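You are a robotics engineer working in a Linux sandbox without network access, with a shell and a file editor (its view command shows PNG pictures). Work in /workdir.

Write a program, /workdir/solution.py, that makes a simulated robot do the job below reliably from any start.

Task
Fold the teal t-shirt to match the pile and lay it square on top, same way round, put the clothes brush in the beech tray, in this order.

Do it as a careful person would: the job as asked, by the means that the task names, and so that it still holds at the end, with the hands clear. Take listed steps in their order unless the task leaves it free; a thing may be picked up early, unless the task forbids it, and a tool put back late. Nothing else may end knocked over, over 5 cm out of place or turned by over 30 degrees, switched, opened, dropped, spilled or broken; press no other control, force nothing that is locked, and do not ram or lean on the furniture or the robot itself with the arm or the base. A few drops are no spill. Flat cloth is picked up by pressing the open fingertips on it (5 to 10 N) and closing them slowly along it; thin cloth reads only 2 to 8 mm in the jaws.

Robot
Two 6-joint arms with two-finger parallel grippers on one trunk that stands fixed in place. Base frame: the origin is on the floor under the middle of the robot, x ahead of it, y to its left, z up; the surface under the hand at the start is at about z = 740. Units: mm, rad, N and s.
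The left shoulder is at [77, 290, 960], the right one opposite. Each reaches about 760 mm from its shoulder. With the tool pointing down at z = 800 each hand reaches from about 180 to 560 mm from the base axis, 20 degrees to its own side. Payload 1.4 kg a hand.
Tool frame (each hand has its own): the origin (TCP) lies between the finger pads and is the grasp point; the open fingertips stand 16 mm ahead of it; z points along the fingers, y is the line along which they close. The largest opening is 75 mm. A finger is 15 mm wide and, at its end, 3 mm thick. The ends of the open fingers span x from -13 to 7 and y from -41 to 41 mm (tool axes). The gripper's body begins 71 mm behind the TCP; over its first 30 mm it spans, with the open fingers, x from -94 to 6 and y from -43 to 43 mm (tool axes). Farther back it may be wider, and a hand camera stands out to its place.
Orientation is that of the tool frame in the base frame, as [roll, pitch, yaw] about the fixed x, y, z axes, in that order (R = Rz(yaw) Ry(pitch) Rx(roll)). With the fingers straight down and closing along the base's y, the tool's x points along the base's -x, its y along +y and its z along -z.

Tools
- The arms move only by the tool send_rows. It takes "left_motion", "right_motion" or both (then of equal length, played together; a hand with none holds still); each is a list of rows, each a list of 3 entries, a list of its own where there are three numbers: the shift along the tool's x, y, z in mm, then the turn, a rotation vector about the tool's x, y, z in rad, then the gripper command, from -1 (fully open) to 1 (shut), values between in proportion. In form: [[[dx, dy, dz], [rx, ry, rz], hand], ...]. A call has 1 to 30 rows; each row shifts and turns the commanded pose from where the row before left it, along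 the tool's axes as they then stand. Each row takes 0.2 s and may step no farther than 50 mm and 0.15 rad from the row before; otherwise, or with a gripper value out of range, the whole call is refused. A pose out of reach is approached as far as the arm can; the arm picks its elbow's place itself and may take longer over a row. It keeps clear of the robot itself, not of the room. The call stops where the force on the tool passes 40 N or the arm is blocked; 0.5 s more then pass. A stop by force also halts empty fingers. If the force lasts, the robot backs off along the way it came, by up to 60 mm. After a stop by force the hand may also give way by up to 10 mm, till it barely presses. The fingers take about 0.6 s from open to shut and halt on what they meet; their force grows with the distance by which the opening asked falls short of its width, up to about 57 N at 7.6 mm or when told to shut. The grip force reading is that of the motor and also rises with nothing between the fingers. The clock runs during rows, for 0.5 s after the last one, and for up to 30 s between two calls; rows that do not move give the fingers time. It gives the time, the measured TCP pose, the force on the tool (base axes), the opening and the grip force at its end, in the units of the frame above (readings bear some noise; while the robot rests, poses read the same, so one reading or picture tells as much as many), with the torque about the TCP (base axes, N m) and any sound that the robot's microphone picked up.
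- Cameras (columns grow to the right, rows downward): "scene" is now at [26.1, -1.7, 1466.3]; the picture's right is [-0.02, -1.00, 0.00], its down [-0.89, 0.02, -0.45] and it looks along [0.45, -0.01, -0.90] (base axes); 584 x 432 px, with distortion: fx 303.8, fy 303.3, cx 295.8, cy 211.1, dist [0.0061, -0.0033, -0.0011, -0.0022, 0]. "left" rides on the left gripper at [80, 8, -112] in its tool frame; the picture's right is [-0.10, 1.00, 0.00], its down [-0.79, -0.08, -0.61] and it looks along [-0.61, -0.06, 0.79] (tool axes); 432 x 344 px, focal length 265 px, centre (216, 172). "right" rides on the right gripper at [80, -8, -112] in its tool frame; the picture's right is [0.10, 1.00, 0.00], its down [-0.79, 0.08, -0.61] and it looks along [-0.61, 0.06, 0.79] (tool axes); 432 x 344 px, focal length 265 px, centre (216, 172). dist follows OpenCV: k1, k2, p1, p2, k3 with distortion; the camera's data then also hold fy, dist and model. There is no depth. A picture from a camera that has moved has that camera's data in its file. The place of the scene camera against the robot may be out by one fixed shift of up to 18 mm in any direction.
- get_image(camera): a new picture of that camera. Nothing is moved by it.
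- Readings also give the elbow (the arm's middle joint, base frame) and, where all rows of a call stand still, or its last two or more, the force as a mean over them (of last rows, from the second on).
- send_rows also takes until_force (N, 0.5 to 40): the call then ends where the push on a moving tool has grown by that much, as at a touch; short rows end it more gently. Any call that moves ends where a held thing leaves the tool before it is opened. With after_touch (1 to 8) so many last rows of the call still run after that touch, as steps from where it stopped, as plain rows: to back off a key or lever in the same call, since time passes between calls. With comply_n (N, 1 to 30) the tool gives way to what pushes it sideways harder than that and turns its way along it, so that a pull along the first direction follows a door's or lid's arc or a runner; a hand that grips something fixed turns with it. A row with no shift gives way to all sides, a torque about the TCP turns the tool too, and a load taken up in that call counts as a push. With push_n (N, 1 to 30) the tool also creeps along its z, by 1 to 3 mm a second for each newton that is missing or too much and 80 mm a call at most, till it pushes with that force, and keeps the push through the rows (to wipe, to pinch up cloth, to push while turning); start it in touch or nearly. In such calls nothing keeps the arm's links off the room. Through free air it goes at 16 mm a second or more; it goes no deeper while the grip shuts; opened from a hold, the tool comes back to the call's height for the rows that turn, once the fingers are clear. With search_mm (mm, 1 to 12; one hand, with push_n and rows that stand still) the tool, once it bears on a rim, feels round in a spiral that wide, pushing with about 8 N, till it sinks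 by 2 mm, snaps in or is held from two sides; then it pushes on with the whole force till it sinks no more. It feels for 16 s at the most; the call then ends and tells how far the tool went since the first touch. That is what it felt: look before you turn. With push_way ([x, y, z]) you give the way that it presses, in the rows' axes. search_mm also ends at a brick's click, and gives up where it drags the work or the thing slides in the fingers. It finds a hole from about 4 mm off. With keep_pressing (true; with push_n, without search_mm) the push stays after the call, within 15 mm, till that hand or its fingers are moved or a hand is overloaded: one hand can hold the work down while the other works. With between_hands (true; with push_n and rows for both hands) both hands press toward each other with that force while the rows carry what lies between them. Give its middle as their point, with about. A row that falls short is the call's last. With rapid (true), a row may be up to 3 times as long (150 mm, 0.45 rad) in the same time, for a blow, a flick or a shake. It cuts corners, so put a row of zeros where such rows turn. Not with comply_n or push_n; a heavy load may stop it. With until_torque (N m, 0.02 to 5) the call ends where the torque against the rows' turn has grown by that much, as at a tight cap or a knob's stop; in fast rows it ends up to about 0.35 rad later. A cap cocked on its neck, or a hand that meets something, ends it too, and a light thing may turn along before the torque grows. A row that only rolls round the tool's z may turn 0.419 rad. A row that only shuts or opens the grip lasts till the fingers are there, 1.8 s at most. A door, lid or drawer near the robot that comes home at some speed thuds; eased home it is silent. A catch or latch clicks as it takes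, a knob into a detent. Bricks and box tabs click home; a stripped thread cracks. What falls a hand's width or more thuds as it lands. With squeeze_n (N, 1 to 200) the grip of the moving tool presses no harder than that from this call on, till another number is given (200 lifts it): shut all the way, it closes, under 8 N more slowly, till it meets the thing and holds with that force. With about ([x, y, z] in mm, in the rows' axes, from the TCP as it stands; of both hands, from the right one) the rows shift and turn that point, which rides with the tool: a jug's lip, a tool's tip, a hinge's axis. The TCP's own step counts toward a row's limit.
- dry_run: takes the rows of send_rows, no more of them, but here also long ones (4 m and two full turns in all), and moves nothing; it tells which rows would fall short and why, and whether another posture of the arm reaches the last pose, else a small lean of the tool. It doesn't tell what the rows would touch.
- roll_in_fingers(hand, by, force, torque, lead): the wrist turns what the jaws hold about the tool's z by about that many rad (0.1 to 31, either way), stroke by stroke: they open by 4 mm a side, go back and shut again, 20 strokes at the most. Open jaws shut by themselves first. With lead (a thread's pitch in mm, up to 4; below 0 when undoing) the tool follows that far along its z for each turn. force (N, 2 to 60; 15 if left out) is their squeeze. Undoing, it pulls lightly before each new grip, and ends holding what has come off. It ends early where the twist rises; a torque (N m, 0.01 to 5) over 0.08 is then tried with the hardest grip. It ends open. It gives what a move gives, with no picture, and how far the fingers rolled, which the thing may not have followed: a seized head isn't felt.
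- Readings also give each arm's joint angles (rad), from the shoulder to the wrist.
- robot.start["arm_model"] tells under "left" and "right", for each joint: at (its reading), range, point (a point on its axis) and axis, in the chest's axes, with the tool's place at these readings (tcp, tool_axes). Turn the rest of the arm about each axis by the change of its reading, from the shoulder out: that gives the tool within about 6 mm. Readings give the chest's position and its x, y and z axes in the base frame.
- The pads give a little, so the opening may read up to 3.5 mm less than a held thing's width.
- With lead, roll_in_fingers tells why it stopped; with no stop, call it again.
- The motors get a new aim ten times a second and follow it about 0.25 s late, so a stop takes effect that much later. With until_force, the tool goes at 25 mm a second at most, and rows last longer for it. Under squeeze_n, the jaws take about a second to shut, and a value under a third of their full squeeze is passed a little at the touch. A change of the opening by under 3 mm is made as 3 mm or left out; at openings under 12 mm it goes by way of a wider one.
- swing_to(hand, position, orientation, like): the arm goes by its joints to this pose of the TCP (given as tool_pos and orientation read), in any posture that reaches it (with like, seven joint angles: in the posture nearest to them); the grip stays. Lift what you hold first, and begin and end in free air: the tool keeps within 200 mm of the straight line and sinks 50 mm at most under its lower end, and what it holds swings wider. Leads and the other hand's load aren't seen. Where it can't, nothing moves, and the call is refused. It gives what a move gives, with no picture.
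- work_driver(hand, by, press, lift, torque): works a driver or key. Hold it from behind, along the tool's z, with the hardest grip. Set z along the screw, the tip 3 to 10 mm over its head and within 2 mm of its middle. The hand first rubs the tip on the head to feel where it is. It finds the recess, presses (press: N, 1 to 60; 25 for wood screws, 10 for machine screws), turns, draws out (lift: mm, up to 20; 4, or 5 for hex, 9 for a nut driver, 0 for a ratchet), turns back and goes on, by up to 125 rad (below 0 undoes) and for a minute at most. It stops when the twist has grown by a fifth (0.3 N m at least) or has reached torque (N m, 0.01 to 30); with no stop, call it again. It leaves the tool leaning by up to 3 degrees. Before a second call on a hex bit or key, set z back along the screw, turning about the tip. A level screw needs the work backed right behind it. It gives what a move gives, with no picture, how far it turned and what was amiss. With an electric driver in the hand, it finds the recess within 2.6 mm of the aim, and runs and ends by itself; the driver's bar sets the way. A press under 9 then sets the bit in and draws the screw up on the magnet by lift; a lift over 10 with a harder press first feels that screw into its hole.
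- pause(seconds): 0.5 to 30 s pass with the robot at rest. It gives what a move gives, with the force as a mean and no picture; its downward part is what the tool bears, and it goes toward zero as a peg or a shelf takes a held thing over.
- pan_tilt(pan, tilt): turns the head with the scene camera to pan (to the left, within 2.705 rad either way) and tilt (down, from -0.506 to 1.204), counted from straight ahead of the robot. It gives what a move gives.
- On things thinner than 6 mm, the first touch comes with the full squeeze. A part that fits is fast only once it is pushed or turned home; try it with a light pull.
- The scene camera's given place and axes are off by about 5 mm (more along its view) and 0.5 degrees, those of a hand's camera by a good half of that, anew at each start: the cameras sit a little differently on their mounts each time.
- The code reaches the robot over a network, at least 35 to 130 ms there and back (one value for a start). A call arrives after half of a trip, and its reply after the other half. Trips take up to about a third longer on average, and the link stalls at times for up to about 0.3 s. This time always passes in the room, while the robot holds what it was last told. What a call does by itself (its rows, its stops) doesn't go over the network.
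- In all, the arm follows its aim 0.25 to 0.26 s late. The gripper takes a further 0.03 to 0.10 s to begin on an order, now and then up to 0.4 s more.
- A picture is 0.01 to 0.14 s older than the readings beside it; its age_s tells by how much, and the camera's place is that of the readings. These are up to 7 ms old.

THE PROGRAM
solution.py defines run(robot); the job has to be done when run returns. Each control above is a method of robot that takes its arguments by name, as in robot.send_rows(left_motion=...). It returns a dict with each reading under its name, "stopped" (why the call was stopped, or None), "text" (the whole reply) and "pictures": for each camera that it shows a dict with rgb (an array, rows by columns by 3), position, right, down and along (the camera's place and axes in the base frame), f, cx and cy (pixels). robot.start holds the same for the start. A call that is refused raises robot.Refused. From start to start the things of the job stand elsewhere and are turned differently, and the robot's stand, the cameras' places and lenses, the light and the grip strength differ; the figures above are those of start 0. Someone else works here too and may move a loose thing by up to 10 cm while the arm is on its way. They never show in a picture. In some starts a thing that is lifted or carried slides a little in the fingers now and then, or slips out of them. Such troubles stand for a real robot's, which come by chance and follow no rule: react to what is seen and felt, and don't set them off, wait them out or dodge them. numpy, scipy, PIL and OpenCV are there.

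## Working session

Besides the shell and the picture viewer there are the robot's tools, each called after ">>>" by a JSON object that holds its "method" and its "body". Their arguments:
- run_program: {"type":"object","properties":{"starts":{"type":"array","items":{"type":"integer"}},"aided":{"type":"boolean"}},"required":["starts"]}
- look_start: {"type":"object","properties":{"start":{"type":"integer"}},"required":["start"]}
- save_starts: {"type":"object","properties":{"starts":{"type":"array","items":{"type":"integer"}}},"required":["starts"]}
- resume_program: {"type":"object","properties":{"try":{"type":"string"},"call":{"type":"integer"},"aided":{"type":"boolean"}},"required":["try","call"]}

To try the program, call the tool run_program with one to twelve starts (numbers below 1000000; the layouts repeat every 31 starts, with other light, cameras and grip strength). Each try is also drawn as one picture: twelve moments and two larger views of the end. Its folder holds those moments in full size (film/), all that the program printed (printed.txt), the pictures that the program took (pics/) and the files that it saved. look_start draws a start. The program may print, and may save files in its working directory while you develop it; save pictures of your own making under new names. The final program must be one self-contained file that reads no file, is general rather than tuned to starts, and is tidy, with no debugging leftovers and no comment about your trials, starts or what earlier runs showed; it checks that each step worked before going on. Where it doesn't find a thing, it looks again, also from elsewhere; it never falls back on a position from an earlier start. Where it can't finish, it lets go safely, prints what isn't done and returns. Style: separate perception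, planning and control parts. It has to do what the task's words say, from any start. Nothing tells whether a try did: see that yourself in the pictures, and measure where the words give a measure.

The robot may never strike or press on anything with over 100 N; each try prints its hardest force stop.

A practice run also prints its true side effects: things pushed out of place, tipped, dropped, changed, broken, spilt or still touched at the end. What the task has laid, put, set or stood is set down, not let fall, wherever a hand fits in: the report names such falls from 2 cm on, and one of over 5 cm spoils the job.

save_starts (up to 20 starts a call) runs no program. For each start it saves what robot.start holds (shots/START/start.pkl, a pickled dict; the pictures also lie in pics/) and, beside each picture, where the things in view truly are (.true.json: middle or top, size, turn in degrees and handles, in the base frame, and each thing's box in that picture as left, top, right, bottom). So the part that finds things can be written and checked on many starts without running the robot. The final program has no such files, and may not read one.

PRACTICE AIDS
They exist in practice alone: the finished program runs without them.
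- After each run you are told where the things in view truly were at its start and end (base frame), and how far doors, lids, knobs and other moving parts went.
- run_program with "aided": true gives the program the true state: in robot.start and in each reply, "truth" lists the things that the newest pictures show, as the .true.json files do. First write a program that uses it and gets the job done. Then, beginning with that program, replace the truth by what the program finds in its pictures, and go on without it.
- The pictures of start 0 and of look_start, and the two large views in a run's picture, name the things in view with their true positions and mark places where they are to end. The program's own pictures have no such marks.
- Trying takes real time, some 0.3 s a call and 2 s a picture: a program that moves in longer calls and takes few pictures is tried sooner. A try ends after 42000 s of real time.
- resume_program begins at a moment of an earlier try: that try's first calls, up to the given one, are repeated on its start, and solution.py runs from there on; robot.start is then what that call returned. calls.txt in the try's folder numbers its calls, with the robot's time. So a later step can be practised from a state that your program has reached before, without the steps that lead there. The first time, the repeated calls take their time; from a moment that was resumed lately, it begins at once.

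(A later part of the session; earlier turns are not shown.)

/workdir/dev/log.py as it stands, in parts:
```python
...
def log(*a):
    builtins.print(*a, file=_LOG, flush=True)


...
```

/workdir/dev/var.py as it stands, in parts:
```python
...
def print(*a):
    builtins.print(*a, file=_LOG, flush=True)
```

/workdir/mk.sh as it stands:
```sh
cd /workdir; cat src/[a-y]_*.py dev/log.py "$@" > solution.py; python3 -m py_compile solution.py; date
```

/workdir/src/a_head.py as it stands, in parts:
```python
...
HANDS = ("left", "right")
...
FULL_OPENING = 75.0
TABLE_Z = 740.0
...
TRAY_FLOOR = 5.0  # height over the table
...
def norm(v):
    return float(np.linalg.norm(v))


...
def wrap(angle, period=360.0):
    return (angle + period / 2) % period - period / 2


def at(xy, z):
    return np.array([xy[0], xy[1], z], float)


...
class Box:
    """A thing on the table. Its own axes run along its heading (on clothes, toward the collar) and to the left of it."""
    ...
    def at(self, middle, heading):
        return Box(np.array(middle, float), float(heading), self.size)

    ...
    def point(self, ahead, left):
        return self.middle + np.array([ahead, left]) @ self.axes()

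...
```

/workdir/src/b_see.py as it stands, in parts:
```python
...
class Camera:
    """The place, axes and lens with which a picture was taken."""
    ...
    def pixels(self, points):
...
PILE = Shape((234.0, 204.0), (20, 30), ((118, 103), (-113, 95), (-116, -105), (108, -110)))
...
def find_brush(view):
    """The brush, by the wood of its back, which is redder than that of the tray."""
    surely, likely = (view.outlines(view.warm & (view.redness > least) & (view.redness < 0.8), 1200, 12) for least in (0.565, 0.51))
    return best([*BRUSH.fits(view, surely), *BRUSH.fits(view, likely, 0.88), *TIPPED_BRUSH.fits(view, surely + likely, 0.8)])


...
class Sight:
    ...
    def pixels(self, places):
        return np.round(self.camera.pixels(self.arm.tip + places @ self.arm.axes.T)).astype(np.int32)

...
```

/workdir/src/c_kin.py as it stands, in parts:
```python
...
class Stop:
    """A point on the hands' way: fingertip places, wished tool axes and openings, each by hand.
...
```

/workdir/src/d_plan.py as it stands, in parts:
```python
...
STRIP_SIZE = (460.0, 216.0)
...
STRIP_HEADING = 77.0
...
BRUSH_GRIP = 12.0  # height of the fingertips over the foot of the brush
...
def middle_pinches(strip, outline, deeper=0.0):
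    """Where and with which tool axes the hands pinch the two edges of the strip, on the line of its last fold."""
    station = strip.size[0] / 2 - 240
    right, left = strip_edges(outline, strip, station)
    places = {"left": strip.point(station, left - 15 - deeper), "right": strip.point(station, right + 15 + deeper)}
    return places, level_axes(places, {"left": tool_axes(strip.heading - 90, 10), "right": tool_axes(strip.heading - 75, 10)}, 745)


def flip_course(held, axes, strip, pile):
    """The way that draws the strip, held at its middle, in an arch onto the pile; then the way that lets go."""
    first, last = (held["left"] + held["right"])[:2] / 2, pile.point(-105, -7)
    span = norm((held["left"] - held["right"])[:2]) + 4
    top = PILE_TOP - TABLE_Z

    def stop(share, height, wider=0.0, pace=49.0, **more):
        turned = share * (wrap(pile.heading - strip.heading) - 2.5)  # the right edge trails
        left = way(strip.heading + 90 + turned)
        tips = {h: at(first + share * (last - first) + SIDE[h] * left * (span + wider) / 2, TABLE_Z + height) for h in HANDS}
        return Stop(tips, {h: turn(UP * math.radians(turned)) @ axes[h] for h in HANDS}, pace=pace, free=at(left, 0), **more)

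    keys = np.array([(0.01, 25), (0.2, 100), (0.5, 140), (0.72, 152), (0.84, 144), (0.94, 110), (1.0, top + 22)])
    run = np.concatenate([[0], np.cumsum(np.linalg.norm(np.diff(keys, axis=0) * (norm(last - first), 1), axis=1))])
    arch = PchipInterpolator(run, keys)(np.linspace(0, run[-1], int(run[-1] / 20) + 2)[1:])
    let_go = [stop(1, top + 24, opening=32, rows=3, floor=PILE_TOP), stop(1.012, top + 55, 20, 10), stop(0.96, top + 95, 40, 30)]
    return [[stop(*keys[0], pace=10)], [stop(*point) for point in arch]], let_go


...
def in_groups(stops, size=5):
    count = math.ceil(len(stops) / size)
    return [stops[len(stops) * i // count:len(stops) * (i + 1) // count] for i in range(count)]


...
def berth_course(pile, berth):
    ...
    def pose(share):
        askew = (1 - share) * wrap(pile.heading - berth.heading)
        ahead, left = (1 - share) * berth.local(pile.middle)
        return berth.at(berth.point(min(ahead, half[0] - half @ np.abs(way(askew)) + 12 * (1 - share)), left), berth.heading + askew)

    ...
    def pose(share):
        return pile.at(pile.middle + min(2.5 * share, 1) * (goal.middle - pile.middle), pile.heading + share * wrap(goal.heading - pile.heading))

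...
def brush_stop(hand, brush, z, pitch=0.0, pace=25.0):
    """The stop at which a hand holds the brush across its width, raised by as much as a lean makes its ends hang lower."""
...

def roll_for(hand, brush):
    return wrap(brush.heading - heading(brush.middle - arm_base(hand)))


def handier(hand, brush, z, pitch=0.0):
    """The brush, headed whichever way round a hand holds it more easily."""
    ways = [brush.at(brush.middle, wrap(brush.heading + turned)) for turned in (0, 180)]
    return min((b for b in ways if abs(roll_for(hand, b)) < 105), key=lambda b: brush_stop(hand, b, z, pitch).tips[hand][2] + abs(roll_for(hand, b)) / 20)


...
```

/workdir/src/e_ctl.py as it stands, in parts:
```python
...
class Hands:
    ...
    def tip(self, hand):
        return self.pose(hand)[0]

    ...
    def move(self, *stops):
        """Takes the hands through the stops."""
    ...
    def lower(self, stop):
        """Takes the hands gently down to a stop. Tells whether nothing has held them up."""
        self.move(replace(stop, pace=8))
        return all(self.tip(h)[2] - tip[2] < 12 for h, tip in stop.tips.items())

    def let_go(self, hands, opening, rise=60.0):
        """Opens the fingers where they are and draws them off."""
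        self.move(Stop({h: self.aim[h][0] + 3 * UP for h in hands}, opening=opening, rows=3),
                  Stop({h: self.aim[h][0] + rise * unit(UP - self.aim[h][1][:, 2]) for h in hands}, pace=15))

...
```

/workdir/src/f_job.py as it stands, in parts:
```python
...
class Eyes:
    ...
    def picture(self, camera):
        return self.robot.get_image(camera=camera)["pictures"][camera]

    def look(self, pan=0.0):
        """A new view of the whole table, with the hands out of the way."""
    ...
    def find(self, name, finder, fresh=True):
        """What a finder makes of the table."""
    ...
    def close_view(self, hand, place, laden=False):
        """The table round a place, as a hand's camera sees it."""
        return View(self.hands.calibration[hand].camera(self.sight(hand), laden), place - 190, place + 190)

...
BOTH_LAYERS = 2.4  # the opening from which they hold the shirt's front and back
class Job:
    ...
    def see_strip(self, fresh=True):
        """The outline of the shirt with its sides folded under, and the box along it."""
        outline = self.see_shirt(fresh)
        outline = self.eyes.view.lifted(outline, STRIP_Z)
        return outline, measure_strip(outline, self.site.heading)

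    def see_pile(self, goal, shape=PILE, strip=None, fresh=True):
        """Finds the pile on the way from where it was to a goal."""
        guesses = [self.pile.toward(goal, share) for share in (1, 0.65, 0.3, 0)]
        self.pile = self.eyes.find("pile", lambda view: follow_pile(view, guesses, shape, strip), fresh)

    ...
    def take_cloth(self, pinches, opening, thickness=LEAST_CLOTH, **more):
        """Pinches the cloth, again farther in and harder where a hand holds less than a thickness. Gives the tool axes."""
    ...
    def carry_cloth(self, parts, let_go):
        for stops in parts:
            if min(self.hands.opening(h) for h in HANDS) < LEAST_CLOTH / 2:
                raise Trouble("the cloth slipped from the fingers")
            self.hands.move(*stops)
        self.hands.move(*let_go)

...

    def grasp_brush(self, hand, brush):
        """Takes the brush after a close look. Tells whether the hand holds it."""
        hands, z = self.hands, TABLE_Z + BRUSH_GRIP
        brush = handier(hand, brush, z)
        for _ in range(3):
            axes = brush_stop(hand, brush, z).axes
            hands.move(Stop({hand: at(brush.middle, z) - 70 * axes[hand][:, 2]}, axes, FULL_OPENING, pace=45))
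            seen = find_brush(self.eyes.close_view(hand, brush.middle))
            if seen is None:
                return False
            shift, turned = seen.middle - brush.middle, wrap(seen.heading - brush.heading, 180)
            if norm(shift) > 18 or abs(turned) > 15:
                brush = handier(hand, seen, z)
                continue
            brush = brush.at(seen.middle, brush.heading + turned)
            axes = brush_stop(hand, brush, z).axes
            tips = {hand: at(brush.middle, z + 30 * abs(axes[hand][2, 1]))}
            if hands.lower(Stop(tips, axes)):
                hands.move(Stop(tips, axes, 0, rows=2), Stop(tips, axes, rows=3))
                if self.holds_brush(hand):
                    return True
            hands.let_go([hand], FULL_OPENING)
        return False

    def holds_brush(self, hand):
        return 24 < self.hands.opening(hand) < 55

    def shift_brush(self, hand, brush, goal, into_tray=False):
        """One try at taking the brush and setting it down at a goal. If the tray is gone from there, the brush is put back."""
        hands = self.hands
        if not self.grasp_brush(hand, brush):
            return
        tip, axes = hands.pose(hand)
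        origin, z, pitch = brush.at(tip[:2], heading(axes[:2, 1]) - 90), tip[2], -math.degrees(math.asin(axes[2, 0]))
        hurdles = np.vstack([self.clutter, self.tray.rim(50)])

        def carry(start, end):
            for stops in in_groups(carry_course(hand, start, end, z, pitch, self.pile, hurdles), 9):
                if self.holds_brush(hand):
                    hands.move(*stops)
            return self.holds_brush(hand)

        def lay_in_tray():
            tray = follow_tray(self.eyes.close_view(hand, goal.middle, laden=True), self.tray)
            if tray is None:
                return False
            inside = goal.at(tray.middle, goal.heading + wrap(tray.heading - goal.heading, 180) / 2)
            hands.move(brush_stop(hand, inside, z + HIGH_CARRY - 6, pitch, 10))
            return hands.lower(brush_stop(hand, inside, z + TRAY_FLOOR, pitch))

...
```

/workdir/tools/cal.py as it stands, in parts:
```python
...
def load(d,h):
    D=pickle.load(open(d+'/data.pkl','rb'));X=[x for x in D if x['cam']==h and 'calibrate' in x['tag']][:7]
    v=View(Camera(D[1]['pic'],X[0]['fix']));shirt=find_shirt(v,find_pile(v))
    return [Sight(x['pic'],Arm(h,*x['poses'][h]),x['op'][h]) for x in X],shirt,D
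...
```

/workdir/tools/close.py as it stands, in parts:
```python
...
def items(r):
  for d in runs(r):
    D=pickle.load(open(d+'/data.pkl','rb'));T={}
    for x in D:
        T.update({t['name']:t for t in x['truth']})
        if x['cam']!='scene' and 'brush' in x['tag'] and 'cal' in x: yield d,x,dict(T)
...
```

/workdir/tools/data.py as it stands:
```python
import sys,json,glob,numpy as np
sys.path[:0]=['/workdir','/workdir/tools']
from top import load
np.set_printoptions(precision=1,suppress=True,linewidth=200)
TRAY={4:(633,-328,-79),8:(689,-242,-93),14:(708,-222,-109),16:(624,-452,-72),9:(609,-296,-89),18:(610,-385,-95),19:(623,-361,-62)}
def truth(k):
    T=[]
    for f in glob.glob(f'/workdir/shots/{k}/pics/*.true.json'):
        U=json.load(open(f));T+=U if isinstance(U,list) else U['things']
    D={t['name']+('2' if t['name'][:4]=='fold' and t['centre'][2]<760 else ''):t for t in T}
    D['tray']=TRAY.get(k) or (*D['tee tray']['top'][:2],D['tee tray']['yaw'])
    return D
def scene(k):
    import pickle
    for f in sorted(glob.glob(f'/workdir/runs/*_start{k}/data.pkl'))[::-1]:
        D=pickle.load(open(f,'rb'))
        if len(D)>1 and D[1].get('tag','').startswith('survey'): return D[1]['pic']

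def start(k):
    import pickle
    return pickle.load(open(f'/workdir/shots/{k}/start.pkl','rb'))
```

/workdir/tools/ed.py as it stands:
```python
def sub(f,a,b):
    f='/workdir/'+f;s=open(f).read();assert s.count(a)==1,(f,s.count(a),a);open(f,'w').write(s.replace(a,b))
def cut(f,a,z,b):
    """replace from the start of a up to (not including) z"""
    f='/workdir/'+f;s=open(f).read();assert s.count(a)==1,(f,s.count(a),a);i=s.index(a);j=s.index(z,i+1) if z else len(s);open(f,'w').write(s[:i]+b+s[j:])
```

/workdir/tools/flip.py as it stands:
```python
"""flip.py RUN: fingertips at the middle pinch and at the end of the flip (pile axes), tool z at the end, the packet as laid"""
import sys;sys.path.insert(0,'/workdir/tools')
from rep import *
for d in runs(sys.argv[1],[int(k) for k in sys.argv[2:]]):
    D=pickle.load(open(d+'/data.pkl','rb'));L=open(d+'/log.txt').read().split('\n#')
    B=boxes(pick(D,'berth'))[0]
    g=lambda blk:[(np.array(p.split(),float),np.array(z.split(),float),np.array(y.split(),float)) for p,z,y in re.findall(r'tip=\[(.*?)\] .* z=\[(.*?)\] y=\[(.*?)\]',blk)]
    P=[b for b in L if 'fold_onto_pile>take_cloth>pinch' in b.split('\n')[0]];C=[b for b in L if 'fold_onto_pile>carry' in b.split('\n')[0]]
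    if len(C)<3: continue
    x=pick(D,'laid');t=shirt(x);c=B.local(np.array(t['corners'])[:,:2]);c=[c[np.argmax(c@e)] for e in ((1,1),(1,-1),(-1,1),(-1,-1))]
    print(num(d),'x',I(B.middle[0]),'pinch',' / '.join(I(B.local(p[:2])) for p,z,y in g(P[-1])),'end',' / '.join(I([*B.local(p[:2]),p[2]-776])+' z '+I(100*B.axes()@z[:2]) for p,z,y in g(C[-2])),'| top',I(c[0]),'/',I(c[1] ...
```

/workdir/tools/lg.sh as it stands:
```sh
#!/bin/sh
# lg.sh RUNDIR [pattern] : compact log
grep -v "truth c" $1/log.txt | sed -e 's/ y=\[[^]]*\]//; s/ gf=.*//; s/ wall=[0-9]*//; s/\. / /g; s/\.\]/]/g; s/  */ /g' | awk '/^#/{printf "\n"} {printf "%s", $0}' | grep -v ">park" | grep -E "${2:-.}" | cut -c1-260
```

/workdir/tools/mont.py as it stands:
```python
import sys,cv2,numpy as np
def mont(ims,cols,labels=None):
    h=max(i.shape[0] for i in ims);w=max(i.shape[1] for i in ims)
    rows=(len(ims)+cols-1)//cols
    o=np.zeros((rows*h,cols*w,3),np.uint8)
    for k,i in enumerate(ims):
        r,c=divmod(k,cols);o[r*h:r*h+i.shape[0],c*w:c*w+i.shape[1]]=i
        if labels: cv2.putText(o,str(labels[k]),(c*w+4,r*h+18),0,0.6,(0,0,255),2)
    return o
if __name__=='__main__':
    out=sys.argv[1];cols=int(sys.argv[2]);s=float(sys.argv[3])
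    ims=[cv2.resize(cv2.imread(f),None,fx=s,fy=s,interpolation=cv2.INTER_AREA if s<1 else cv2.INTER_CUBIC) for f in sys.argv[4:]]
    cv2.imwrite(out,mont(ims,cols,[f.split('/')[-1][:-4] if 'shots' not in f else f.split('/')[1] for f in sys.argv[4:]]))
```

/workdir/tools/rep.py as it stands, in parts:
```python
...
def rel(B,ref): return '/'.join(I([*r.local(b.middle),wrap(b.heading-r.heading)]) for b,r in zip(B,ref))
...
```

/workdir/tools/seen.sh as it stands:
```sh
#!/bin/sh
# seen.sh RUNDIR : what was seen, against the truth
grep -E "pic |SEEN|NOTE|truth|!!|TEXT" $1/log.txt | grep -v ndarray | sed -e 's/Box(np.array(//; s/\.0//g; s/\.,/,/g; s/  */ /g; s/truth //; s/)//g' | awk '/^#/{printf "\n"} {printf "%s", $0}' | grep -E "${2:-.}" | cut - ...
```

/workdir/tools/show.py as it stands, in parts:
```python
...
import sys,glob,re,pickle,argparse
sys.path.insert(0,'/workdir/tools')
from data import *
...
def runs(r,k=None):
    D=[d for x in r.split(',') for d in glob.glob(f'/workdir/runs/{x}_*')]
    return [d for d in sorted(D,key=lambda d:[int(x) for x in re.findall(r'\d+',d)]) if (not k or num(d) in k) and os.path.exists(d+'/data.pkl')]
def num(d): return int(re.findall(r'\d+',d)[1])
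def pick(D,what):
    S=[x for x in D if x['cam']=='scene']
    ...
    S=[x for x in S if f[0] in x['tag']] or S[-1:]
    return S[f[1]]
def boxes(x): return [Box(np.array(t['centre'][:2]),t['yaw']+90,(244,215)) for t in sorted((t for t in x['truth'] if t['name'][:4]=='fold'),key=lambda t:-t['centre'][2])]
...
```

```bash
cd /workdir; python3 tools/rep.py 042; python3 tools/flip.py 042; python3 tools/show.py 042 laid,end -s 0.75
```

```text
0: r2.7 l2.7 l4.8 r3.1 | strip 103 88 99 94 gap 26 | top L99 R104 a107,108 fold L99 R85 a-111,-111 neck 114 -2 hem 95 94 z40
      berth 7 6 -5 drag 0 0 0 back 16 204 2/17 204 3 end 12 14 2/19 13 4 brush 8 2 0 0 
1: r5.1 l2.7 l5.4 r3.8 | strip 88 97 90 106 gap 27 | top L102 R90 a105,107 fold L105 R77 a-113,-124 neck 111 2 hem 87 86 z39
      berth 5 1 -3 drag 0 0 0 back 29 154 1/26 156 4 end 17 8 0/23 7 3 brush 11 4 0 0 
2: r3.0 l2.6 l1.9 r3.2 | strip 107 79 101 107 gap 30 | top L86 R119 a123,114 fold L90 R94 a-110,-107 neck 126 -23 hem 109 97 z43
      berth 5 2 -3 drag -5 1 -3 back 22 185 2/25 188 6 end 5 4 1/19 6 4 brush 12 -3 0 0 
3: r5.0 l2.5 l3.1 r3.1 | strip 104 95 111 102 gap 27 | top L107 R120 a112,104 fold L104 R95 a-107,-104 neck 122 -9 hem 99 84 z44
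      berth 5 1 -4 drag 0 0 0 back -2 163 -1/-4 162 1 end 8 7 2/15 8 4 brush -7 21 0 0 
4: r4.1 l2.3 l5.2 r4.1 | strip 108 86 101 83 gap 23 | top L106 R108 a108,107 fold L100 R81 a-112,-110 neck 115 4 hem 99 85 z38
      berth 7 -2 -2 drag 0 0 0 back -2 148 -2/2 145 0 end 8 2 3/21 4 5 brush -9 -4 0 0 
11: r3.0 l2.7 l4.8 r4.5 | strip 108 87 107 98 gap 23 | top L107 R115 a127,136 fold L98 R113 a-82,-77 neck 139 -2 hem 126 134 z39
      berth 5 0 -3 drag -27 4 -4 back -34 96 -5/-6 92 0 end -18 -1 0/16 2 5 brush 6 5 0 0 
12: r3.8 l2.9 l2.9 r4.5 | strip 95 94 104 103 gap 27 | top L90 R120 a114,103 fold L100 R95 a-104,-105 neck 117 -9 hem 99 86 z45
      berth 6 -2 -2 drag -2 1 -1 back 6 229 1/12 229 3 end 11 8 2/25 6 3 brush -8 -3 0 0 
13: r2.9 l2.7 l2.2 r3.4 | strip 112 75 103 95 gap 32 | top L60 R128 a126,105 fold L93 R89 a-108,-113 neck 121 -39 hem 99 82 z36
      berth 7 2 -3 drag 0 0 0 back 12 152 0/14 152 3 end -2 4 2/9 5 5 brush -14 6 0 0 
14: r3.1 l2.8 l3.3 r3.1 | strip 99 101 101 106 gap 26 | top L119 R105 a147,171 fold L76 R102 a-71,-40 neck 167 18 hem 137 149 z43
      berth 4 2 -4 drag -62 14 -12 back -51 123 -8/16 117 3 end -14 -3 -3/52 7 7 brush -16 23 0 0 TEXT2
16: r3.0 l1.7 l2.0 r4.3 | strip 92 83 94 104 gap 27 | top L103 R91 a100,118 fold L89 R86 a-103,-102 neck 117 1 hem 102 112 z43
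      berth 7 -3 -2 drag -4 -1 -1 back 22 270 1/27 271 3 end 11 11 3/25 12 4 brush 13 -7 0 0 TEXT1
18: r5.3 l3.6 l4.8 r3.1 | strip 101 83 91 98 gap 26 | top L98 R103 a107,105 fold L87 R79 a-118,-112 neck 112 -4 hem 93 82 z42
      berth 5 3 -3 drag 0 0 0 back 27 212 1/27 213 4 end 14 10 2/26 11 5 brush -9 -1 0 0 
19: r3.1 l2.7 l6.1 r2.9 | strip 80 115 99 105 gap 24 | top L101 R125 a109,95 fold L103 R91 a-114,-113 neck 115 5 hem 92 77 z40
      berth 6 3 -4 drag 0 0 0 back 2 271 -1/-6 270 2 end 18 6 2/27 8 5 brush 15 5 0 0 
0 x 344 pinch 375 71 / 381 -83 end -96 67 34 z -68 1 / -107 -76 23 z 40 -62 | top 103 103 / 107 -103 fold -106 101 / -107 -88 neck 113 -3 drag 0 0 0
1 x 345 pinch 374 62 / 387 -90 end -101 77 33 z -36 -5 / -112 -85 36 z 63 -54 | top 101 108 / 106 -89 fold -110 108 / -123 -77 neck 109 2 drag 0 0 0
2 x 342 pinch 370 79 / 382 -83 end -97 66 33 z -35 -0 / -109 -82 23 z 74 -60 | top 121 79 / 103 -122 fold -112 96 / -116 -87 neck 118 -28 drag -5 1 -3
3 x 368 pinch 368 81 / 378 -83 end -100 75 30 z -64 -6 / -105 -82 24 z 39 -63 | top 112 107 / 102 -120 fold -104 105 / -105 -93 neck 121 -9 drag 0 0 0
4 x 351 pinch 375 79 / 385 -78 end -96 72 29 z -66 -3 / -101 -87 23 z 40 -56 | top 103 113 / 107 -107 fold -111 99 / -108 -82 neck 115 5 drag 0 0 0
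11 x 357 pinch 371 82 / 381 -85 end -96 69 26 z -62 -2 / -104 -90 26 z 32 -55 | top 101 111 / 102 -117 fold -103 107 / -111 -104 neck 112 -5 drag -27 4 -4
12 x 355 pinch 374 77 / 377 -85 end -96 75 30 z -62 -6 / -104 -83 23 z 38 -60 | top 113 90 / 99 -119 fold -104 102 / -103 -98 neck 113 -9 drag -2 1 -1
13 x 353 pinch 371 78 / 379 -72 end -100 71 32 z -70 -1 / -109 -77 25 z 38 -61 | top 126 61 / 106 -125 fold -110 92 / -113 -89 neck 121 -38 drag 0 0 0
14 x 359 pinch 370 74 / 373 -87 end -102 71 34 z -55 -6 / -108 -82 26 z 43 -59 | top 108 96 / 87 -130 fold -113 99 / -121 -82 neck 107 -8 drag -62 14 -12
16 x 339 pinch 371 69 / 379 -82 end -98 54 31 z -35 -10 / -106 -72 16 z 77 -55 | top 98 103 / 113 -91 fold -106 90 / -106 -85 neck 112 0 drag -4 -1 -1
18 x 348 pinch 371 72 / 380 -81 end -102 69 28 z -61 1 / -108 -75 24 z 40 -52 | top 107 97 / 105 -102 fold -117 87 / -112 -79 neck 111 -4 drag 0 0 0
19 x 356 pinch 371 67 / 375 -99 end -97 70 27 z -65 8 / -108 -82 21 z 32 -55 | top 111 101 / 94 -124 fold -112 105 / -111 -90 neck 115 5 drag 0 0 0
```

View /workdir/v/a.png

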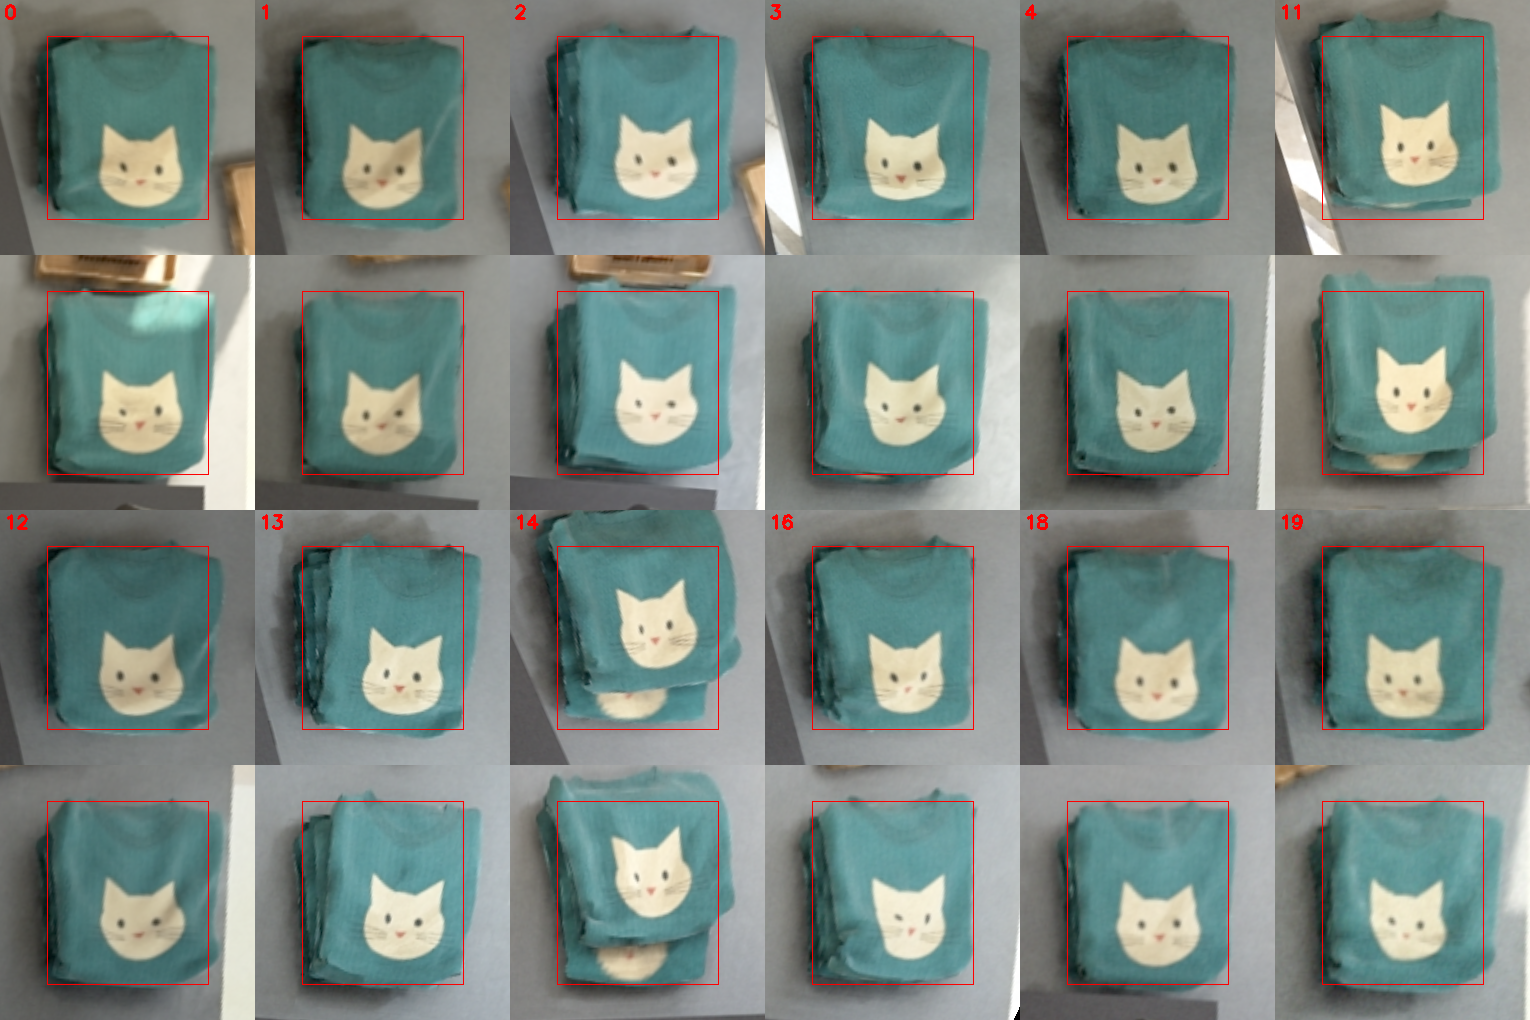

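```bash
cd /workdir; sh tools/lg.sh runs/042_start14 "fold_onto|TEXT" | cut -c1-220; grep -A1 TEXT runs/042_start14/log.txt | cut -c1-400; grep TEXT runs/042_start16/log.txt | cut -c1-300; sed -n 76,88p runs/042_start14/calls.txt | cut -c1-150; ls runs/042_start14/film; sh tools/seen.sh runs/042_start14 "fetch_pile" | tail -1
```

```text
#76 fold_onto_pile>take_cloth>pinch t=148.7  l tip=[361 204 769] err=[-3 0 -1] rot=1 z=[ 0.64 -0.17 -0.75] F=[-0 -0 2] op=42.9 r tip=[519 170 774] err=[ 1 -1 4] rot=0 z=[ 0.68 0.18 -0.71] F=[-1 -2 1] op=41.0
#77 fold_onto_pile>take_cloth>pinch t=153.2  l tip=[363 203 745] err=[-1 -1 -2] rot=0 z=[ 0.65 -0.17 -0.74] F=[ 1 -1 0] op=3.3 r tip=[522 173 749] err=[4 1 2] rot=1 z=[ 0.68 0.17 -0.71] F=[3 3 3] op=3.1 PINCH left [358 2
#78 pic left fold_onto_pile>take_cloth PINCH right [513 170] 3.1
#79 pic right fold_onto_pile>take_cloth
#80 fold_onto_pile>carry_cloth t=155.5  l tip=[363 201 769] err=[ 2 -1 4] rot=1 z=[ 0.65 -0.17 -0.74] F=[ 2 -0 -3] op=3.3 r tip=[520 166 760] err=[-2 1 -5] rot=0 z=[ 0.67 0.16 -0.72] F=[ 3 4 -2] op=3.1
#81 fold_onto_pile>carry_cloth t=162.3  l tip=[ 287 -161 892] err=[26 93 92] rot=43 z=[ 0.51 -0.17 -0.84] F=[ 1 0 -0] op=3.2 r tip=[ 438 -204 888] err=[18 95 88] rot=20 z=[ 0.46 0.12 -0.88] F=[ 2 2 -0] op=3.1
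#82 fold_onto_pile>carry_cloth t=167.5  l tip=[ 268 -259 810] err=[ 8 -4 10] rot=2 z=[-0.06 -0.55 -0.83] F=[ 2 -1 1] op=2.6 r tip=[ 417 -297 802] err=[-3 2 2] rot=1 z=[ 0.67 0.3 -0.68] F=[-1 1 2] op=3.1
#83 fold_onto_pile>carry_cloth t=172.3  l tip=[ 245 -232 877] err=[ 0 -1 4] rot=3 z=[ 0.4 -0.22 -0.89] F=[-0 -1 1] op=31.8 r tip=[ 443 -286 875] err=[-0 -0 2] rot=1 z=[ 0.52 0.06 -0.85] F=[-3 -1 -2] op=32.1
#85 pic scene fold_onto_pile>see_pile truth folded [332.0, -232.0, 771.0] 66.0 truth folded [358.0, -170.0, 750.0] 74.0 SEEN pile Box(np.array([357., -185]), 73.1, (234, 204))
#99 return_pile>push_pile t=206.7  r tip=[ 249 -135 747] err=[ 7 26 2] rot=5 z=[ 0.02 -0.33 -0.94] F=[ 0 2 -0] op=75.0 TEXT ["right hand out of reach, approached as far as the arm can: row 3 (row 3: the arm would meet th
#100 return_pile>push_pile t=207.5  r tip=[ 249 -136 747] err=[10 12 4] rot=5 z=[ 0.02 -0.33 -0.94] F=[ 1 2 -1] op=75.0 TEXT ["right hand out of reach, approached as far as the arm can: row 1 (row 1: the arm would meet t
   TEXT ["right hand out of reach, approached as far as the arm can: row 3 (row 3: the arm would meet the robot's body; short by 4.0 mm and 0.017 rad)"]
   !! strain return_pile>push_pile 0.0 {'right': 9} {'right': [242.0, -159.0, 744.0]}
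--
   TEXT ["right hand out of reach, approached as far as the arm can: row 1 (row 1: the arm would meet the robot's body; short by 7.0 mm and 0.017 rad)"]
#101 return_pile>push_pile t=210.1 wall=2397 
   TEXT ['stopped in row 9 (left hand): the held thing left the tool; the commanded pose is now the measured one']
76 143.7 s get_image
77 148.7 s send_rows
78 153.2 s send_rows
79 153.3 s get_image
80 153.4 s get_image
81 155.5 s send_rows
82 162.3 s send_rows
83 167.5 s send_rows
84 172.3 s send_rows
85 176.3 s send_rows
86 176.4 s get_image
87 181.7 s send_rows
88 183.3 s send_rows
00_0s.png
01_18s.png
02_37s.png
03_55s.png
04_75s.png
05_107s.png
06_119s.png
07_144s.png
08_176s.png
09_208s.png
10_232s.png
11_264s.png
#75 pic scene fetch_pile>see_pile clothes [286, 530, 756] 80 folded [359, -174, 771] 78 folded [358, -170, 750] 74 SEEN pile [357, -173], 77.1, (234, 204 NOTE measure_strip [437, 189], 77.3, (477, 198
```

```bash
cd /workdir && cat > tools/res.py <<'E'
"""res.py RUN what starts... : writes dev/state.py (calibration, fix, pile, home, tray by time) and prints the call to resume at"""
import sys;sys.path.insert(0,'/workdir/tools')
from show import *
S={}
for d in runs(sys.argv[1],[int(k) for k in sys.argv[3:]]):
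    D=pickle.load(open(d+'/data.pkl','rb'));x=pick(D,sys.argv[2]);i=[y is x for y in D].index(True)
    n,t=[l.split()[:2] for l in open(d+'/calls.txt') if 'get_image' in l][i]
    B=lambda x:(boxes(x)[0].middle.tolist(),boxes(x)[0].heading)
    S[float(t)]=dict(cal={h:[v.tolist() for v in c] for h,c in x['cal'].items()},fix=x['fix'].tolist(),pile=B(x),home=B(D[1]))
    print(d,'call',n,t)
open('/workdir/dev/state.py','w').write('\n\nSTATE = '+repr(S)+'''


def resumed(robot):
    s = STATE[min(STATE, key=lambda t: abs(t - robot.start["time_s"]))]
    job = Job(robot)
    for h in HANDS:
        c = job.hands.calibration[h]
        c.mount, c.sizes = map(np.array, s["cal"][h])
        job.hands.aim[h] = job.hands.pose(h)
    job.eyes.pan, job.eyes.fix = 0.0, np.array(s["fix"])
    job.pile, job.home = (Box(np.array(s[k][0]), s[k][1], PILE.size) for k in ("pile", "home"))
    job.site = Box(np.array([430.0, 180.0]), STRIP_HEADING, STRIP_SIZE)
    job.clutter = np.empty((0, 2))
    job.tray = job.eyes.find("tray", find_tray)
    return job
''')
E
python3 tools/res.py 042 berth 14 11 13; cat > dev/e30.py <<'E'


def run(robot):
    job = resumed(robot)
    shirt, strip = job.see_strip(fresh=False)
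    job.see_pile(job.pile, strip=strip, fresh=False)
    axes = job.take_cloth(lambda deeper: middle_pinches(strip, shirt, deeper), 42, top=TABLE_Z + 4, clear=26)
    parts, off = flip_course({h: job.hands.tip(h) for h in HANDS}, axes, strip, job.pile)
    job.hands.move(*parts[0])
    for stops in in_groups(parts[1], 3):
        job.hands.move(*stops)
        job.eyes.picture("scene")
    job.hands.move(*off)
    job.eyes.look()
E
sh mk.sh dev/state.py dev/e30.py
```

```text
/workdir/runs/042_start11 call 80 161.1
/workdir/runs/042_start13 call 76 143.4
/workdir/runs/042_start14 call 76 143.7
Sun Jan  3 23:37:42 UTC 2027
```

>>> {"method": "resume_program", "body": {"try": "042_start14", "call": 76, "aided": true}}

```text
start 14: the program ran to its end; ended at 183 s after 30 calls; force stops 0; side effects: tee pile was pushed out of place; picture: runs/043_start14/film.png
truly, at the start (base frame, mm): teal t-shirt middle [453.0, 79.0, 747.0], its own corners (two of the hem, then the upper outer ends) [[290.0, 241.0, 742.0], [270.0, -43.0, 742.0], [486.0, -160.0, 742.0], [566.0, 304.0, 742.0]], the middle of its top edge [642.0, 50.0, 746.0], 66% lying open; clothes brush middle [371.0, 373.0, 756.0], turned -37.0 degrees; folded teal t-shirt middle [361.0, -311.0, 771.0], turned -89.0 degrees; folded teal t-shirt middle [358.0, -307.0, 750.0], turned -91.0 degrees; wheel knob middle [470.0, 580.0, 749.0], turned -90.0 degrees
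truly, at the end (base frame, mm): teal t-shirt middle [361.0, -183.0, 794.0], its own corners (two of the hem, then the upper outer ends) [[358.0, -75.0, 789.0], [458.0, -110.0, 790.0], [340.0, -117.0, 791.0], [421.0, -135.0, 793.0]], the middle of its top edge [396.0, -68.0, 783.0], 28% lying open; clothes brush middle [286.0, 530.0, 756.0], turned -10.0 degrees; tee tray top [708.0, -222.0, 745.0], turned -109.0 degrees; folded teal t-shirt middle [357.0, -177.0, 771.0], turned -13.0 degrees; folded teal t-shirt middle [358.0, -170.0, 750.0], turned -16.0 degrees; wheel knob middle [470.0, 580.0, 749.0], turned -90.0 degrees
```

```bash
cd /workdir; cat > tools/flipseq.py <<'E'
import sys;sys.path.insert(0,'/workdir/tools')
from rep import *
ims=[];lab=[]
for d in runs(sys.argv[1]):
    D=pickle.load(open(d+'/data.pkl','rb'));S=[x for x in D if x['cam']=='scene'];B=boxes(S[0])
    print(re.findall(r'PINCH (\w+) .* ([\d.]+)\n',open(d+'/log.txt').read()))
    for x in S[1:]:
        c=Camera(x['pic'],x['fix']).pixels(np.array([380.,0,760])).astype(int)
        im=x['pic']['rgb'][c[1]-90:c[1]+70,c[0]-130:c[0]+140,::-1]
        ims.append(cv2.resize((255*(im/255)**.6).astype('u1'),None,fx=1.5,fy=1.5,interpolation=cv2.INTER_CUBIC));lab.append(rel(boxes(x)[:1],B))
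cv2.imwrite('/workdir/v/a.png',mont(ims,4,lab))
E
python3 tools/flipseq.py 043
```

```text
[('left', '3.3'), ('right', '3.0')]
```

View /workdir/v/a.png

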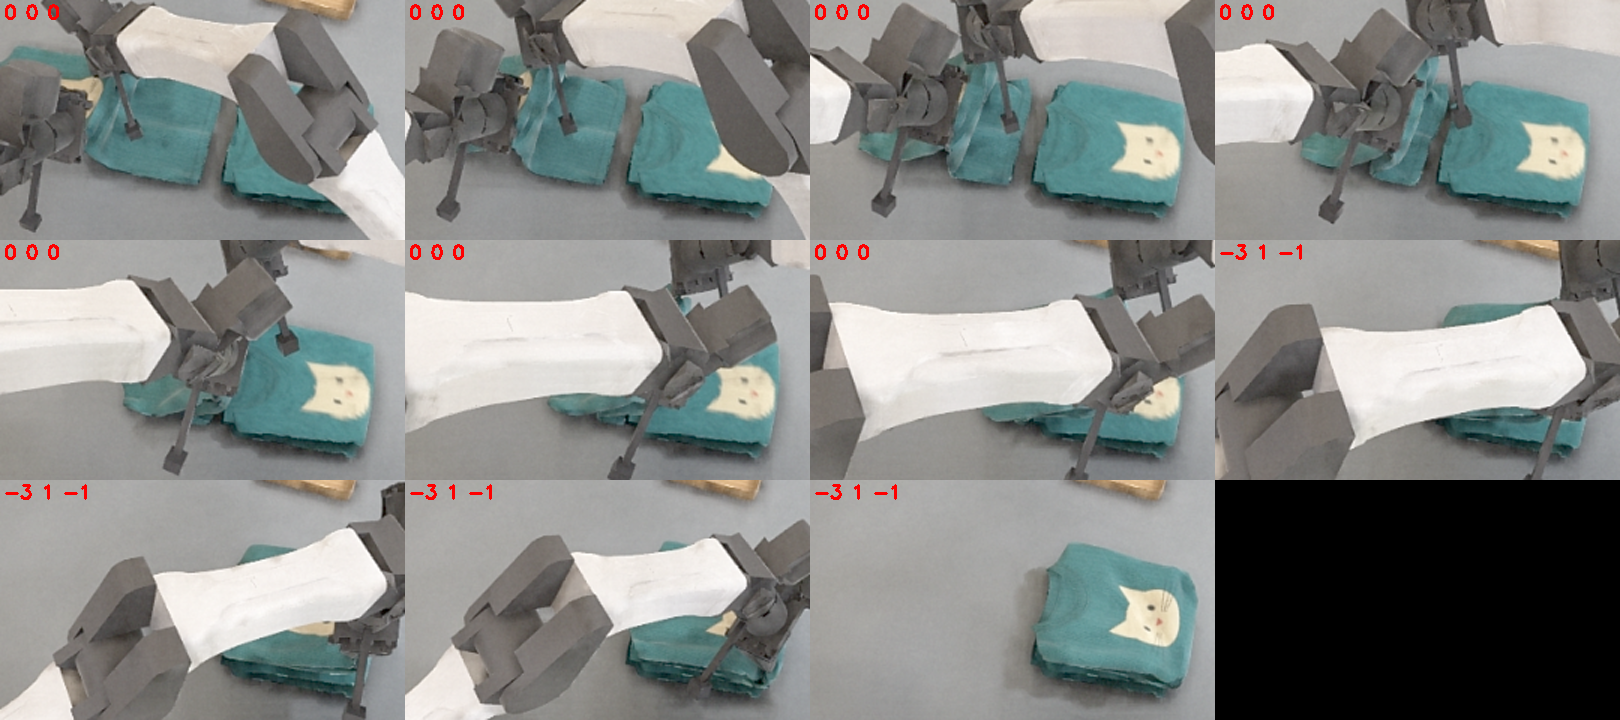

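```bash
cd /workdir; for k in 14 3; do sh tools/lg.sh runs/042_start$k "put_brush" | tail -12 | sed -e 's/put_brush_in_tray>//; s/truth folded [^]]*\] [-0-9.]*//g' | cut -c1-200; done
```

```text
#118 shift_brush>grasp_brush t=244.5  r tip=[402 -2 825] err=[-3 -4 3] rot=2 z=[ 0.01 -0.02 -1 ] F=[-6 -5 -1] op=75.0
#119 pic right shift_brush>grasp_brush NOTE find_brush Box(np.array([403., 4]), 1.3, (118, 43))
#120 shift_brush>grasp_brush>lower t=247.0  r tip=[404 1 755] err=[ 1 -3 3] rot=1 z=[ 0.02 -0.02 -1 ] F=[-1 0 1] op=75.0
#121 shift_brush>grasp_brush t=249.6  r tip=[401 -0 751] err=[-2 -4 -1] rot=1 z=[ 0 -0.02 -1 ] F=[-3 -2 0] op=39.4
#122 shift_brush t=251.7  r tip=[487 -63 771] err=[-0 -2 5] rot=1 z=[ 0.02 -0.01 -1 ] F=[-8 -4 -1] op=39.4
#123 shift_brush t=253.7  r tip=[ 588 -135 811] err=[-2 -0 4] rot=1 z=[ 0.27 0.07 -0.96] F=[-3 -0 -2] op=39.4
#124 shift_brush t=255.8  r tip=[ 707 -219 822] err=[-3 1 6] rot=0 z=[ 0.56 0.07 -0.82] F=[-0 1 -0] op=39.4
#125 pic right shift_brush NOTE follow_tray Box(np.array([712., -221]), 70.4, (191, 102))
#126 shift_brush t=256.7  r tip=[ 709 -219 816] err=[-2 2 6] rot=1 z=[ 0.56 0.07 -0.82] F=[2 2 0] op=39.4
#127 shift_brush>lower t=258.1  r tip=[ 710 -220 787] err=[-2 1 6] rot=1 z=[ 0.56 0.07 -0.83] F=[3 2 0] op=39.4
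#128 shift_brush>let_go t=260.4  r tip=[ 691 -224 852] err=[-1 1 4] rot=1 z=[ 0.56 0.07 -0.83] F=[-3 -0 -2] op=57.4
#130 pic scene put_brush_in_tray   NOTE find_brush Box(np.array([739., -215]), 69.6, (118, 43)) SEEN brush Box(np.array([739., -215]), 69.6, (118, 43)) SEEN tray Box(np.array([710.,
#118 shift_brush>grasp_brush t=242.1  r tip=[408 10 819] err=[-0 2 -3] rot=1 z=[ 0 -0.01 -1 ] F=[-5 -5 1] op=75.0
#119 pic right shift_brush>grasp_brush NOTE find_brush Box(np.array([405., 9]), 0.8, (118, 43))
#120 shift_brush>grasp_brush>lower t=244.6  r tip=[404 10 752] err=[-1 1 -0] rot=0 z=[ 0 -0 -1] F=[-1 -1 0] op=75.0
#121 shift_brush>grasp_brush t=246.4  r tip=[403 9 750] err=[-2 0 -2] rot=1 z=[-0 -0.01 -1 ] F=[-1 -1 -0] op=39.2
#122 shift_brush t=248.6  r tip=[494 -70 764] err=[-4 4 -3] rot=1 z=[ 0.01 0.01 -1 ] F=[-8 -4 1] op=39.2
#123 shift_brush t=251.0  r tip=[ 621 -184 805] err=[-5 2 -6] rot=1 z=[ 0.33 0.07 -0.94] F=[-6 -1 -2] op=39.2
#124 shift_brush t=253.4  r tip=[ 746 -296 800] err=[ -6 1 -14] rot=2 z=[ 0.65 0.02 -0.76] F=[-11 -0 -0] op=39.2
#125 pic right shift_brush NOTE follow_tray Box(np.array([752., -297]), 74.7, (191, 102))
#126 shift_brush t=254.2  r tip=[ 748 -296 799] err=[ -5 1 -10] rot=1 z=[ 0.66 0.02 -0.75] F=[2 0 0] op=39.2
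#127 shift_brush>lower t=255.6  r tip=[ 750 -296 779] err=[-2 1 -0] rot=1 z=[ 0.66 0.02 -0.75] F=[-5 0 2] op=39.2
#128 shift_brush>let_go t=257.8  r tip=[ 726 -296 840] err=[-1 2 -5] rot=0 z=[ 0.66 0.02 -0.75] F=[ 8 0 -1] op=57.4
#130 pic scene put_brush_in_tray   NOTE find_brush Box(np.array([777., -296]), 78.2, (118, 43)) SEEN brush Box(np.array([777., -296]), 78.2, (118, 43)) SEEN tray Box(np.array([752., 
```

```bash
cd /workdir && python3 - <<'E'
import sys;sys.path.insert(0,'/workdir/tools')
from ed import *
sub('src/d_plan.py','''def flip_course(held, axes, strip, pile):
    """The way that draws the strip, held at its middle, in an arch onto the pile; then the way that lets go."""
''','''def flip_course(held, axes, thickness, strip, pile):
    """The way that draws the strip, held at its middle, in an arch onto the pile; then the way that lets go.

    The arch is highest where the strip's ends cross the pile's edge. The thicker pinch has shortened its side more.
    """
    askew = -0.3 - 1.2 * np.clip(thickness["left"] - thickness["right"], -2, 2)
''')
sub('src/d_plan.py',' - 2.5)  # the right edge trails',' + askew)')
sub('src/d_plan.py','pile.point(-105, -7)','pile.point(-107, -9)')
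sub('src/d_plan.py','(0.2, 100), (0.5, 140), (0.72, 152), (0.84, 144), (0.94, 110), (1.0, top + 22)','(0.2, 100), (0.5, 138), (0.66, 168), (0.77, 181), (0.865, 152), (0.935, 112), (1.0, top + 22)')
sub('src/f_job.py','''deeper), 42, top=TABLE_Z + 4, clear=26)
        self.carry_cloth(*flip_course({h: self.hands.tip(h) for h in HANDS}, axes, strip, self.pile))
''','''deeper), 42, BOTH_LAYERS, top=TABLE_Z + 4, clear=26)
        held, thickness = ({h: read(h) for h in HANDS} for read in (self.hands.tip, self.hands.opening))
        self.carry_cloth(*flip_course(held, axes, thickness, strip, self.pile))
''')
# brush: grasp with the pitch that the goal calls for
sub('src/d_plan.py','''def roll_for(hand, brush):''','''def pitch_of(axes):
    """How far the fingers lean along the brush that they hold."""
    return -math.degrees(math.asin(axes[2, 0]))


def roll_for(hand, brush):''')
cut('src/f_job.py','    def grasp_brush(self','    def holds_brush','''    def grasp_brush(self, hand, brush, goal):
        """Takes the brush after a close look, with the lean that keeps it level at its goal. Tells whether the hand holds it."""
        hands, z = self.hands, TABLE_Z + BRUSH_GRIP
        pitch = pitch_of(brush_stop(hand, handier(hand, goal, z), z).axes[hand])
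        brush = handier(hand, brush, z, pitch)
        for _ in range(3):
            axes = brush_stop(hand, brush, z, pitch).axes
            hands.move(Stop({hand: at(brush.middle, z) - 70 * axes[hand][:, 2]}, axes, FULL_OPENING, pace=45))
            seen = find_brush(self.eyes.close_view(hand, brush.middle))
            if seen is None:
                return False
            shift, turned = seen.middle - brush.middle, wrap(seen.heading - brush.heading, 180)
            if norm(shift) > 18 or abs(turned) > 15:
                brush = handier(hand, seen, z, pitch)
                continue
            brush = brush.at(seen.middle, brush.heading + turned)
            axes = brush_stop(hand, brush, z, pitch).axes
            tips = {hand: at(brush.middle, z + 30 * abs(axes[hand][2, 1]))}
            if hands.lower(Stop(tips, axes)):
                hands.move(Stop(tips, axes, 0, rows=2), Stop(tips, axes, rows=3))
                if self.holds_brush(hand):
                    return True
            hands.let_go([hand], FULL_OPENING)
        return False

''')
sub('src/f_job.py','if not self.grasp_brush(hand, brush):','if not self.grasp_brush(hand, brush, goal):')
sub('src/f_job.py','tip[2], -math.degrees(math.asin(axes[2, 0]))','tip[2], pitch_of(axes)')
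sub('src/f_job.py','z + TRAY_FLOOR, pitch))','z + TRAY_FLOOR - 3, pitch))')
E
sh mk.sh; OMP_NUM_THREADS=1 python3 tools/fake.py 14 > /tmp/f.txt; grep -E "!!|Error|File|Stopped|== end" /tmp/f.txt | cut -c1-200; tail -32 /tmp/f.txt | grep -E "^ +r tip" | cut -c1-120
```

```text
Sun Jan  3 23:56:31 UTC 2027
   !! PLATE fetch_pile left 7 [262. -42. 840.]
   !! strain fold_onto_pile>carry_cloth 0.03 {} {'left': [243.0, -262.0, 800.0], 'right': [418.0, -304.0, 800.0]}
   !! PLATE fold_onto_pile>carry_cloth left 7 [ 242. -258.  796.]
   !! PLATE fold_onto_pile>carry_cloth left 6 [ 241. -260.  794.]
== end 14 238.8 cpu 5
    r tip=[383.   2. 817.] err=[-1.  2. -3.] rot=0 z=[ 0.2 -0.  -1. ] y=[-0.  1. -0.] F=[-1.  0.  0.] op=75.0 gf=0
    r tip=[400.  -2. 747.] err=[-0. -2. -5.] rot=0 z=[ 0.2 -0.  -1. ] y=[ 0.  1. -0.] F=[-1.  0.  0.] op=75.0 gf=0
    r tip=[400.  -2. 747.] err=[-0. -2. -5.] rot=0 z=[ 0.2 -0.  -1. ] y=[ 0.  1. -0.] F=[-1.  0.  0.] op=38 gf=57
    r tip=[486. -65. 759.] err=[-0. -2. -3.] rot=1 z=[ 0.2  0.1 -1. ] y=[-0.3  1.  -0. ] F=[-1.  0.  0.] op=38 gf=57
    r tip=[ 589. -138.  787.] err=[-0. -2. -4.] rot=0 z=[ 0.2  0.2 -1. ] y=[-0.6  0.8 -0. ] F=[-1.  0.  0.] op=38 gf=57
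    r tip=[ 710. -223.  803.] err=[ 1. -2. -5.] rot=0 z=[ 0.5  0.3 -0.8] y=[-0.8  0.3 -0.4] F=[-1.  0.  0.] op=38 gf=57
    r tip=[ 710. -223.  797.] err=[ 1. -2. -5.] rot=0 z=[ 0.5  0.3 -0.8] y=[-0.8  0.3 -0.4] F=[-1.  0.  0.] op=38 gf=57
    r tip=[ 710. -223.  766.] err=[ 1. -2. -3.] rot=0 z=[ 0.5  0.3 -0.8] y=[-0.8  0.3 -0.4] F=[-1.  0.  0.] op=38 gf=57
    r tip=[ 690. -233.  841.] err=[-1. -2.  5.] rot=0 z=[ 0.5  0.3 -0.8] y=[-0.8  0.3 -0.4] F=[-1.  0.  0.] op=57.0 gf=0
    r tip=[ 327. -350. 1093.] err=[-3. -0.  3.] rot=1 z=[ 0.6 -0.1 -0.8] y=[ 0.2  1.  -0. ] F=[-1.  0.  0.] op=57.0 gf=0
```

```bash
cd /workdir && sh tools/lg.sh runs/042_start16 | grep -B2 -A2 "left the" | cut -c1-230
```

```text
#37 survey>shift_brush>grasp_brush>lower t=52.1  l tip=[460 304 753] err=[-1 0 1] rot=0 z=[-0.01 0 -1 ] F=[0 0 1] op=74.9
#38 survey>shift_brush>grasp_brush t=53.9  l tip=[460 303 752] err=[-1 -0 -0] rot=0 z=[-0 0 -1] F=[1 0 3] op=39.3
#39 survey>shift_brush t=56.3 stopped in row 9 (left hand): the held thing left the tool; the commanded pose is now the measured one l tip=[382 409 791] err=[-1 1 -0] rot=1 z=[-0.01 0 -1 ] F=[ 2 1 -1] op=0.0 TEXT ['stopped in row 
#40 survey>shift_brush t=57.0  l tip=[382 408 791] err=[-1 -0 -1] rot=0 z=[-0 -0 -1] F=[-2 -0 -0] op=0.0
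#41 survey>shift_brush>let_go t=59.2  l tip=[383 408 862] err=[-0 -0 0] rot=0 z=[ 0 0 -1] F=[-1 -1 -1] op=57.4
```

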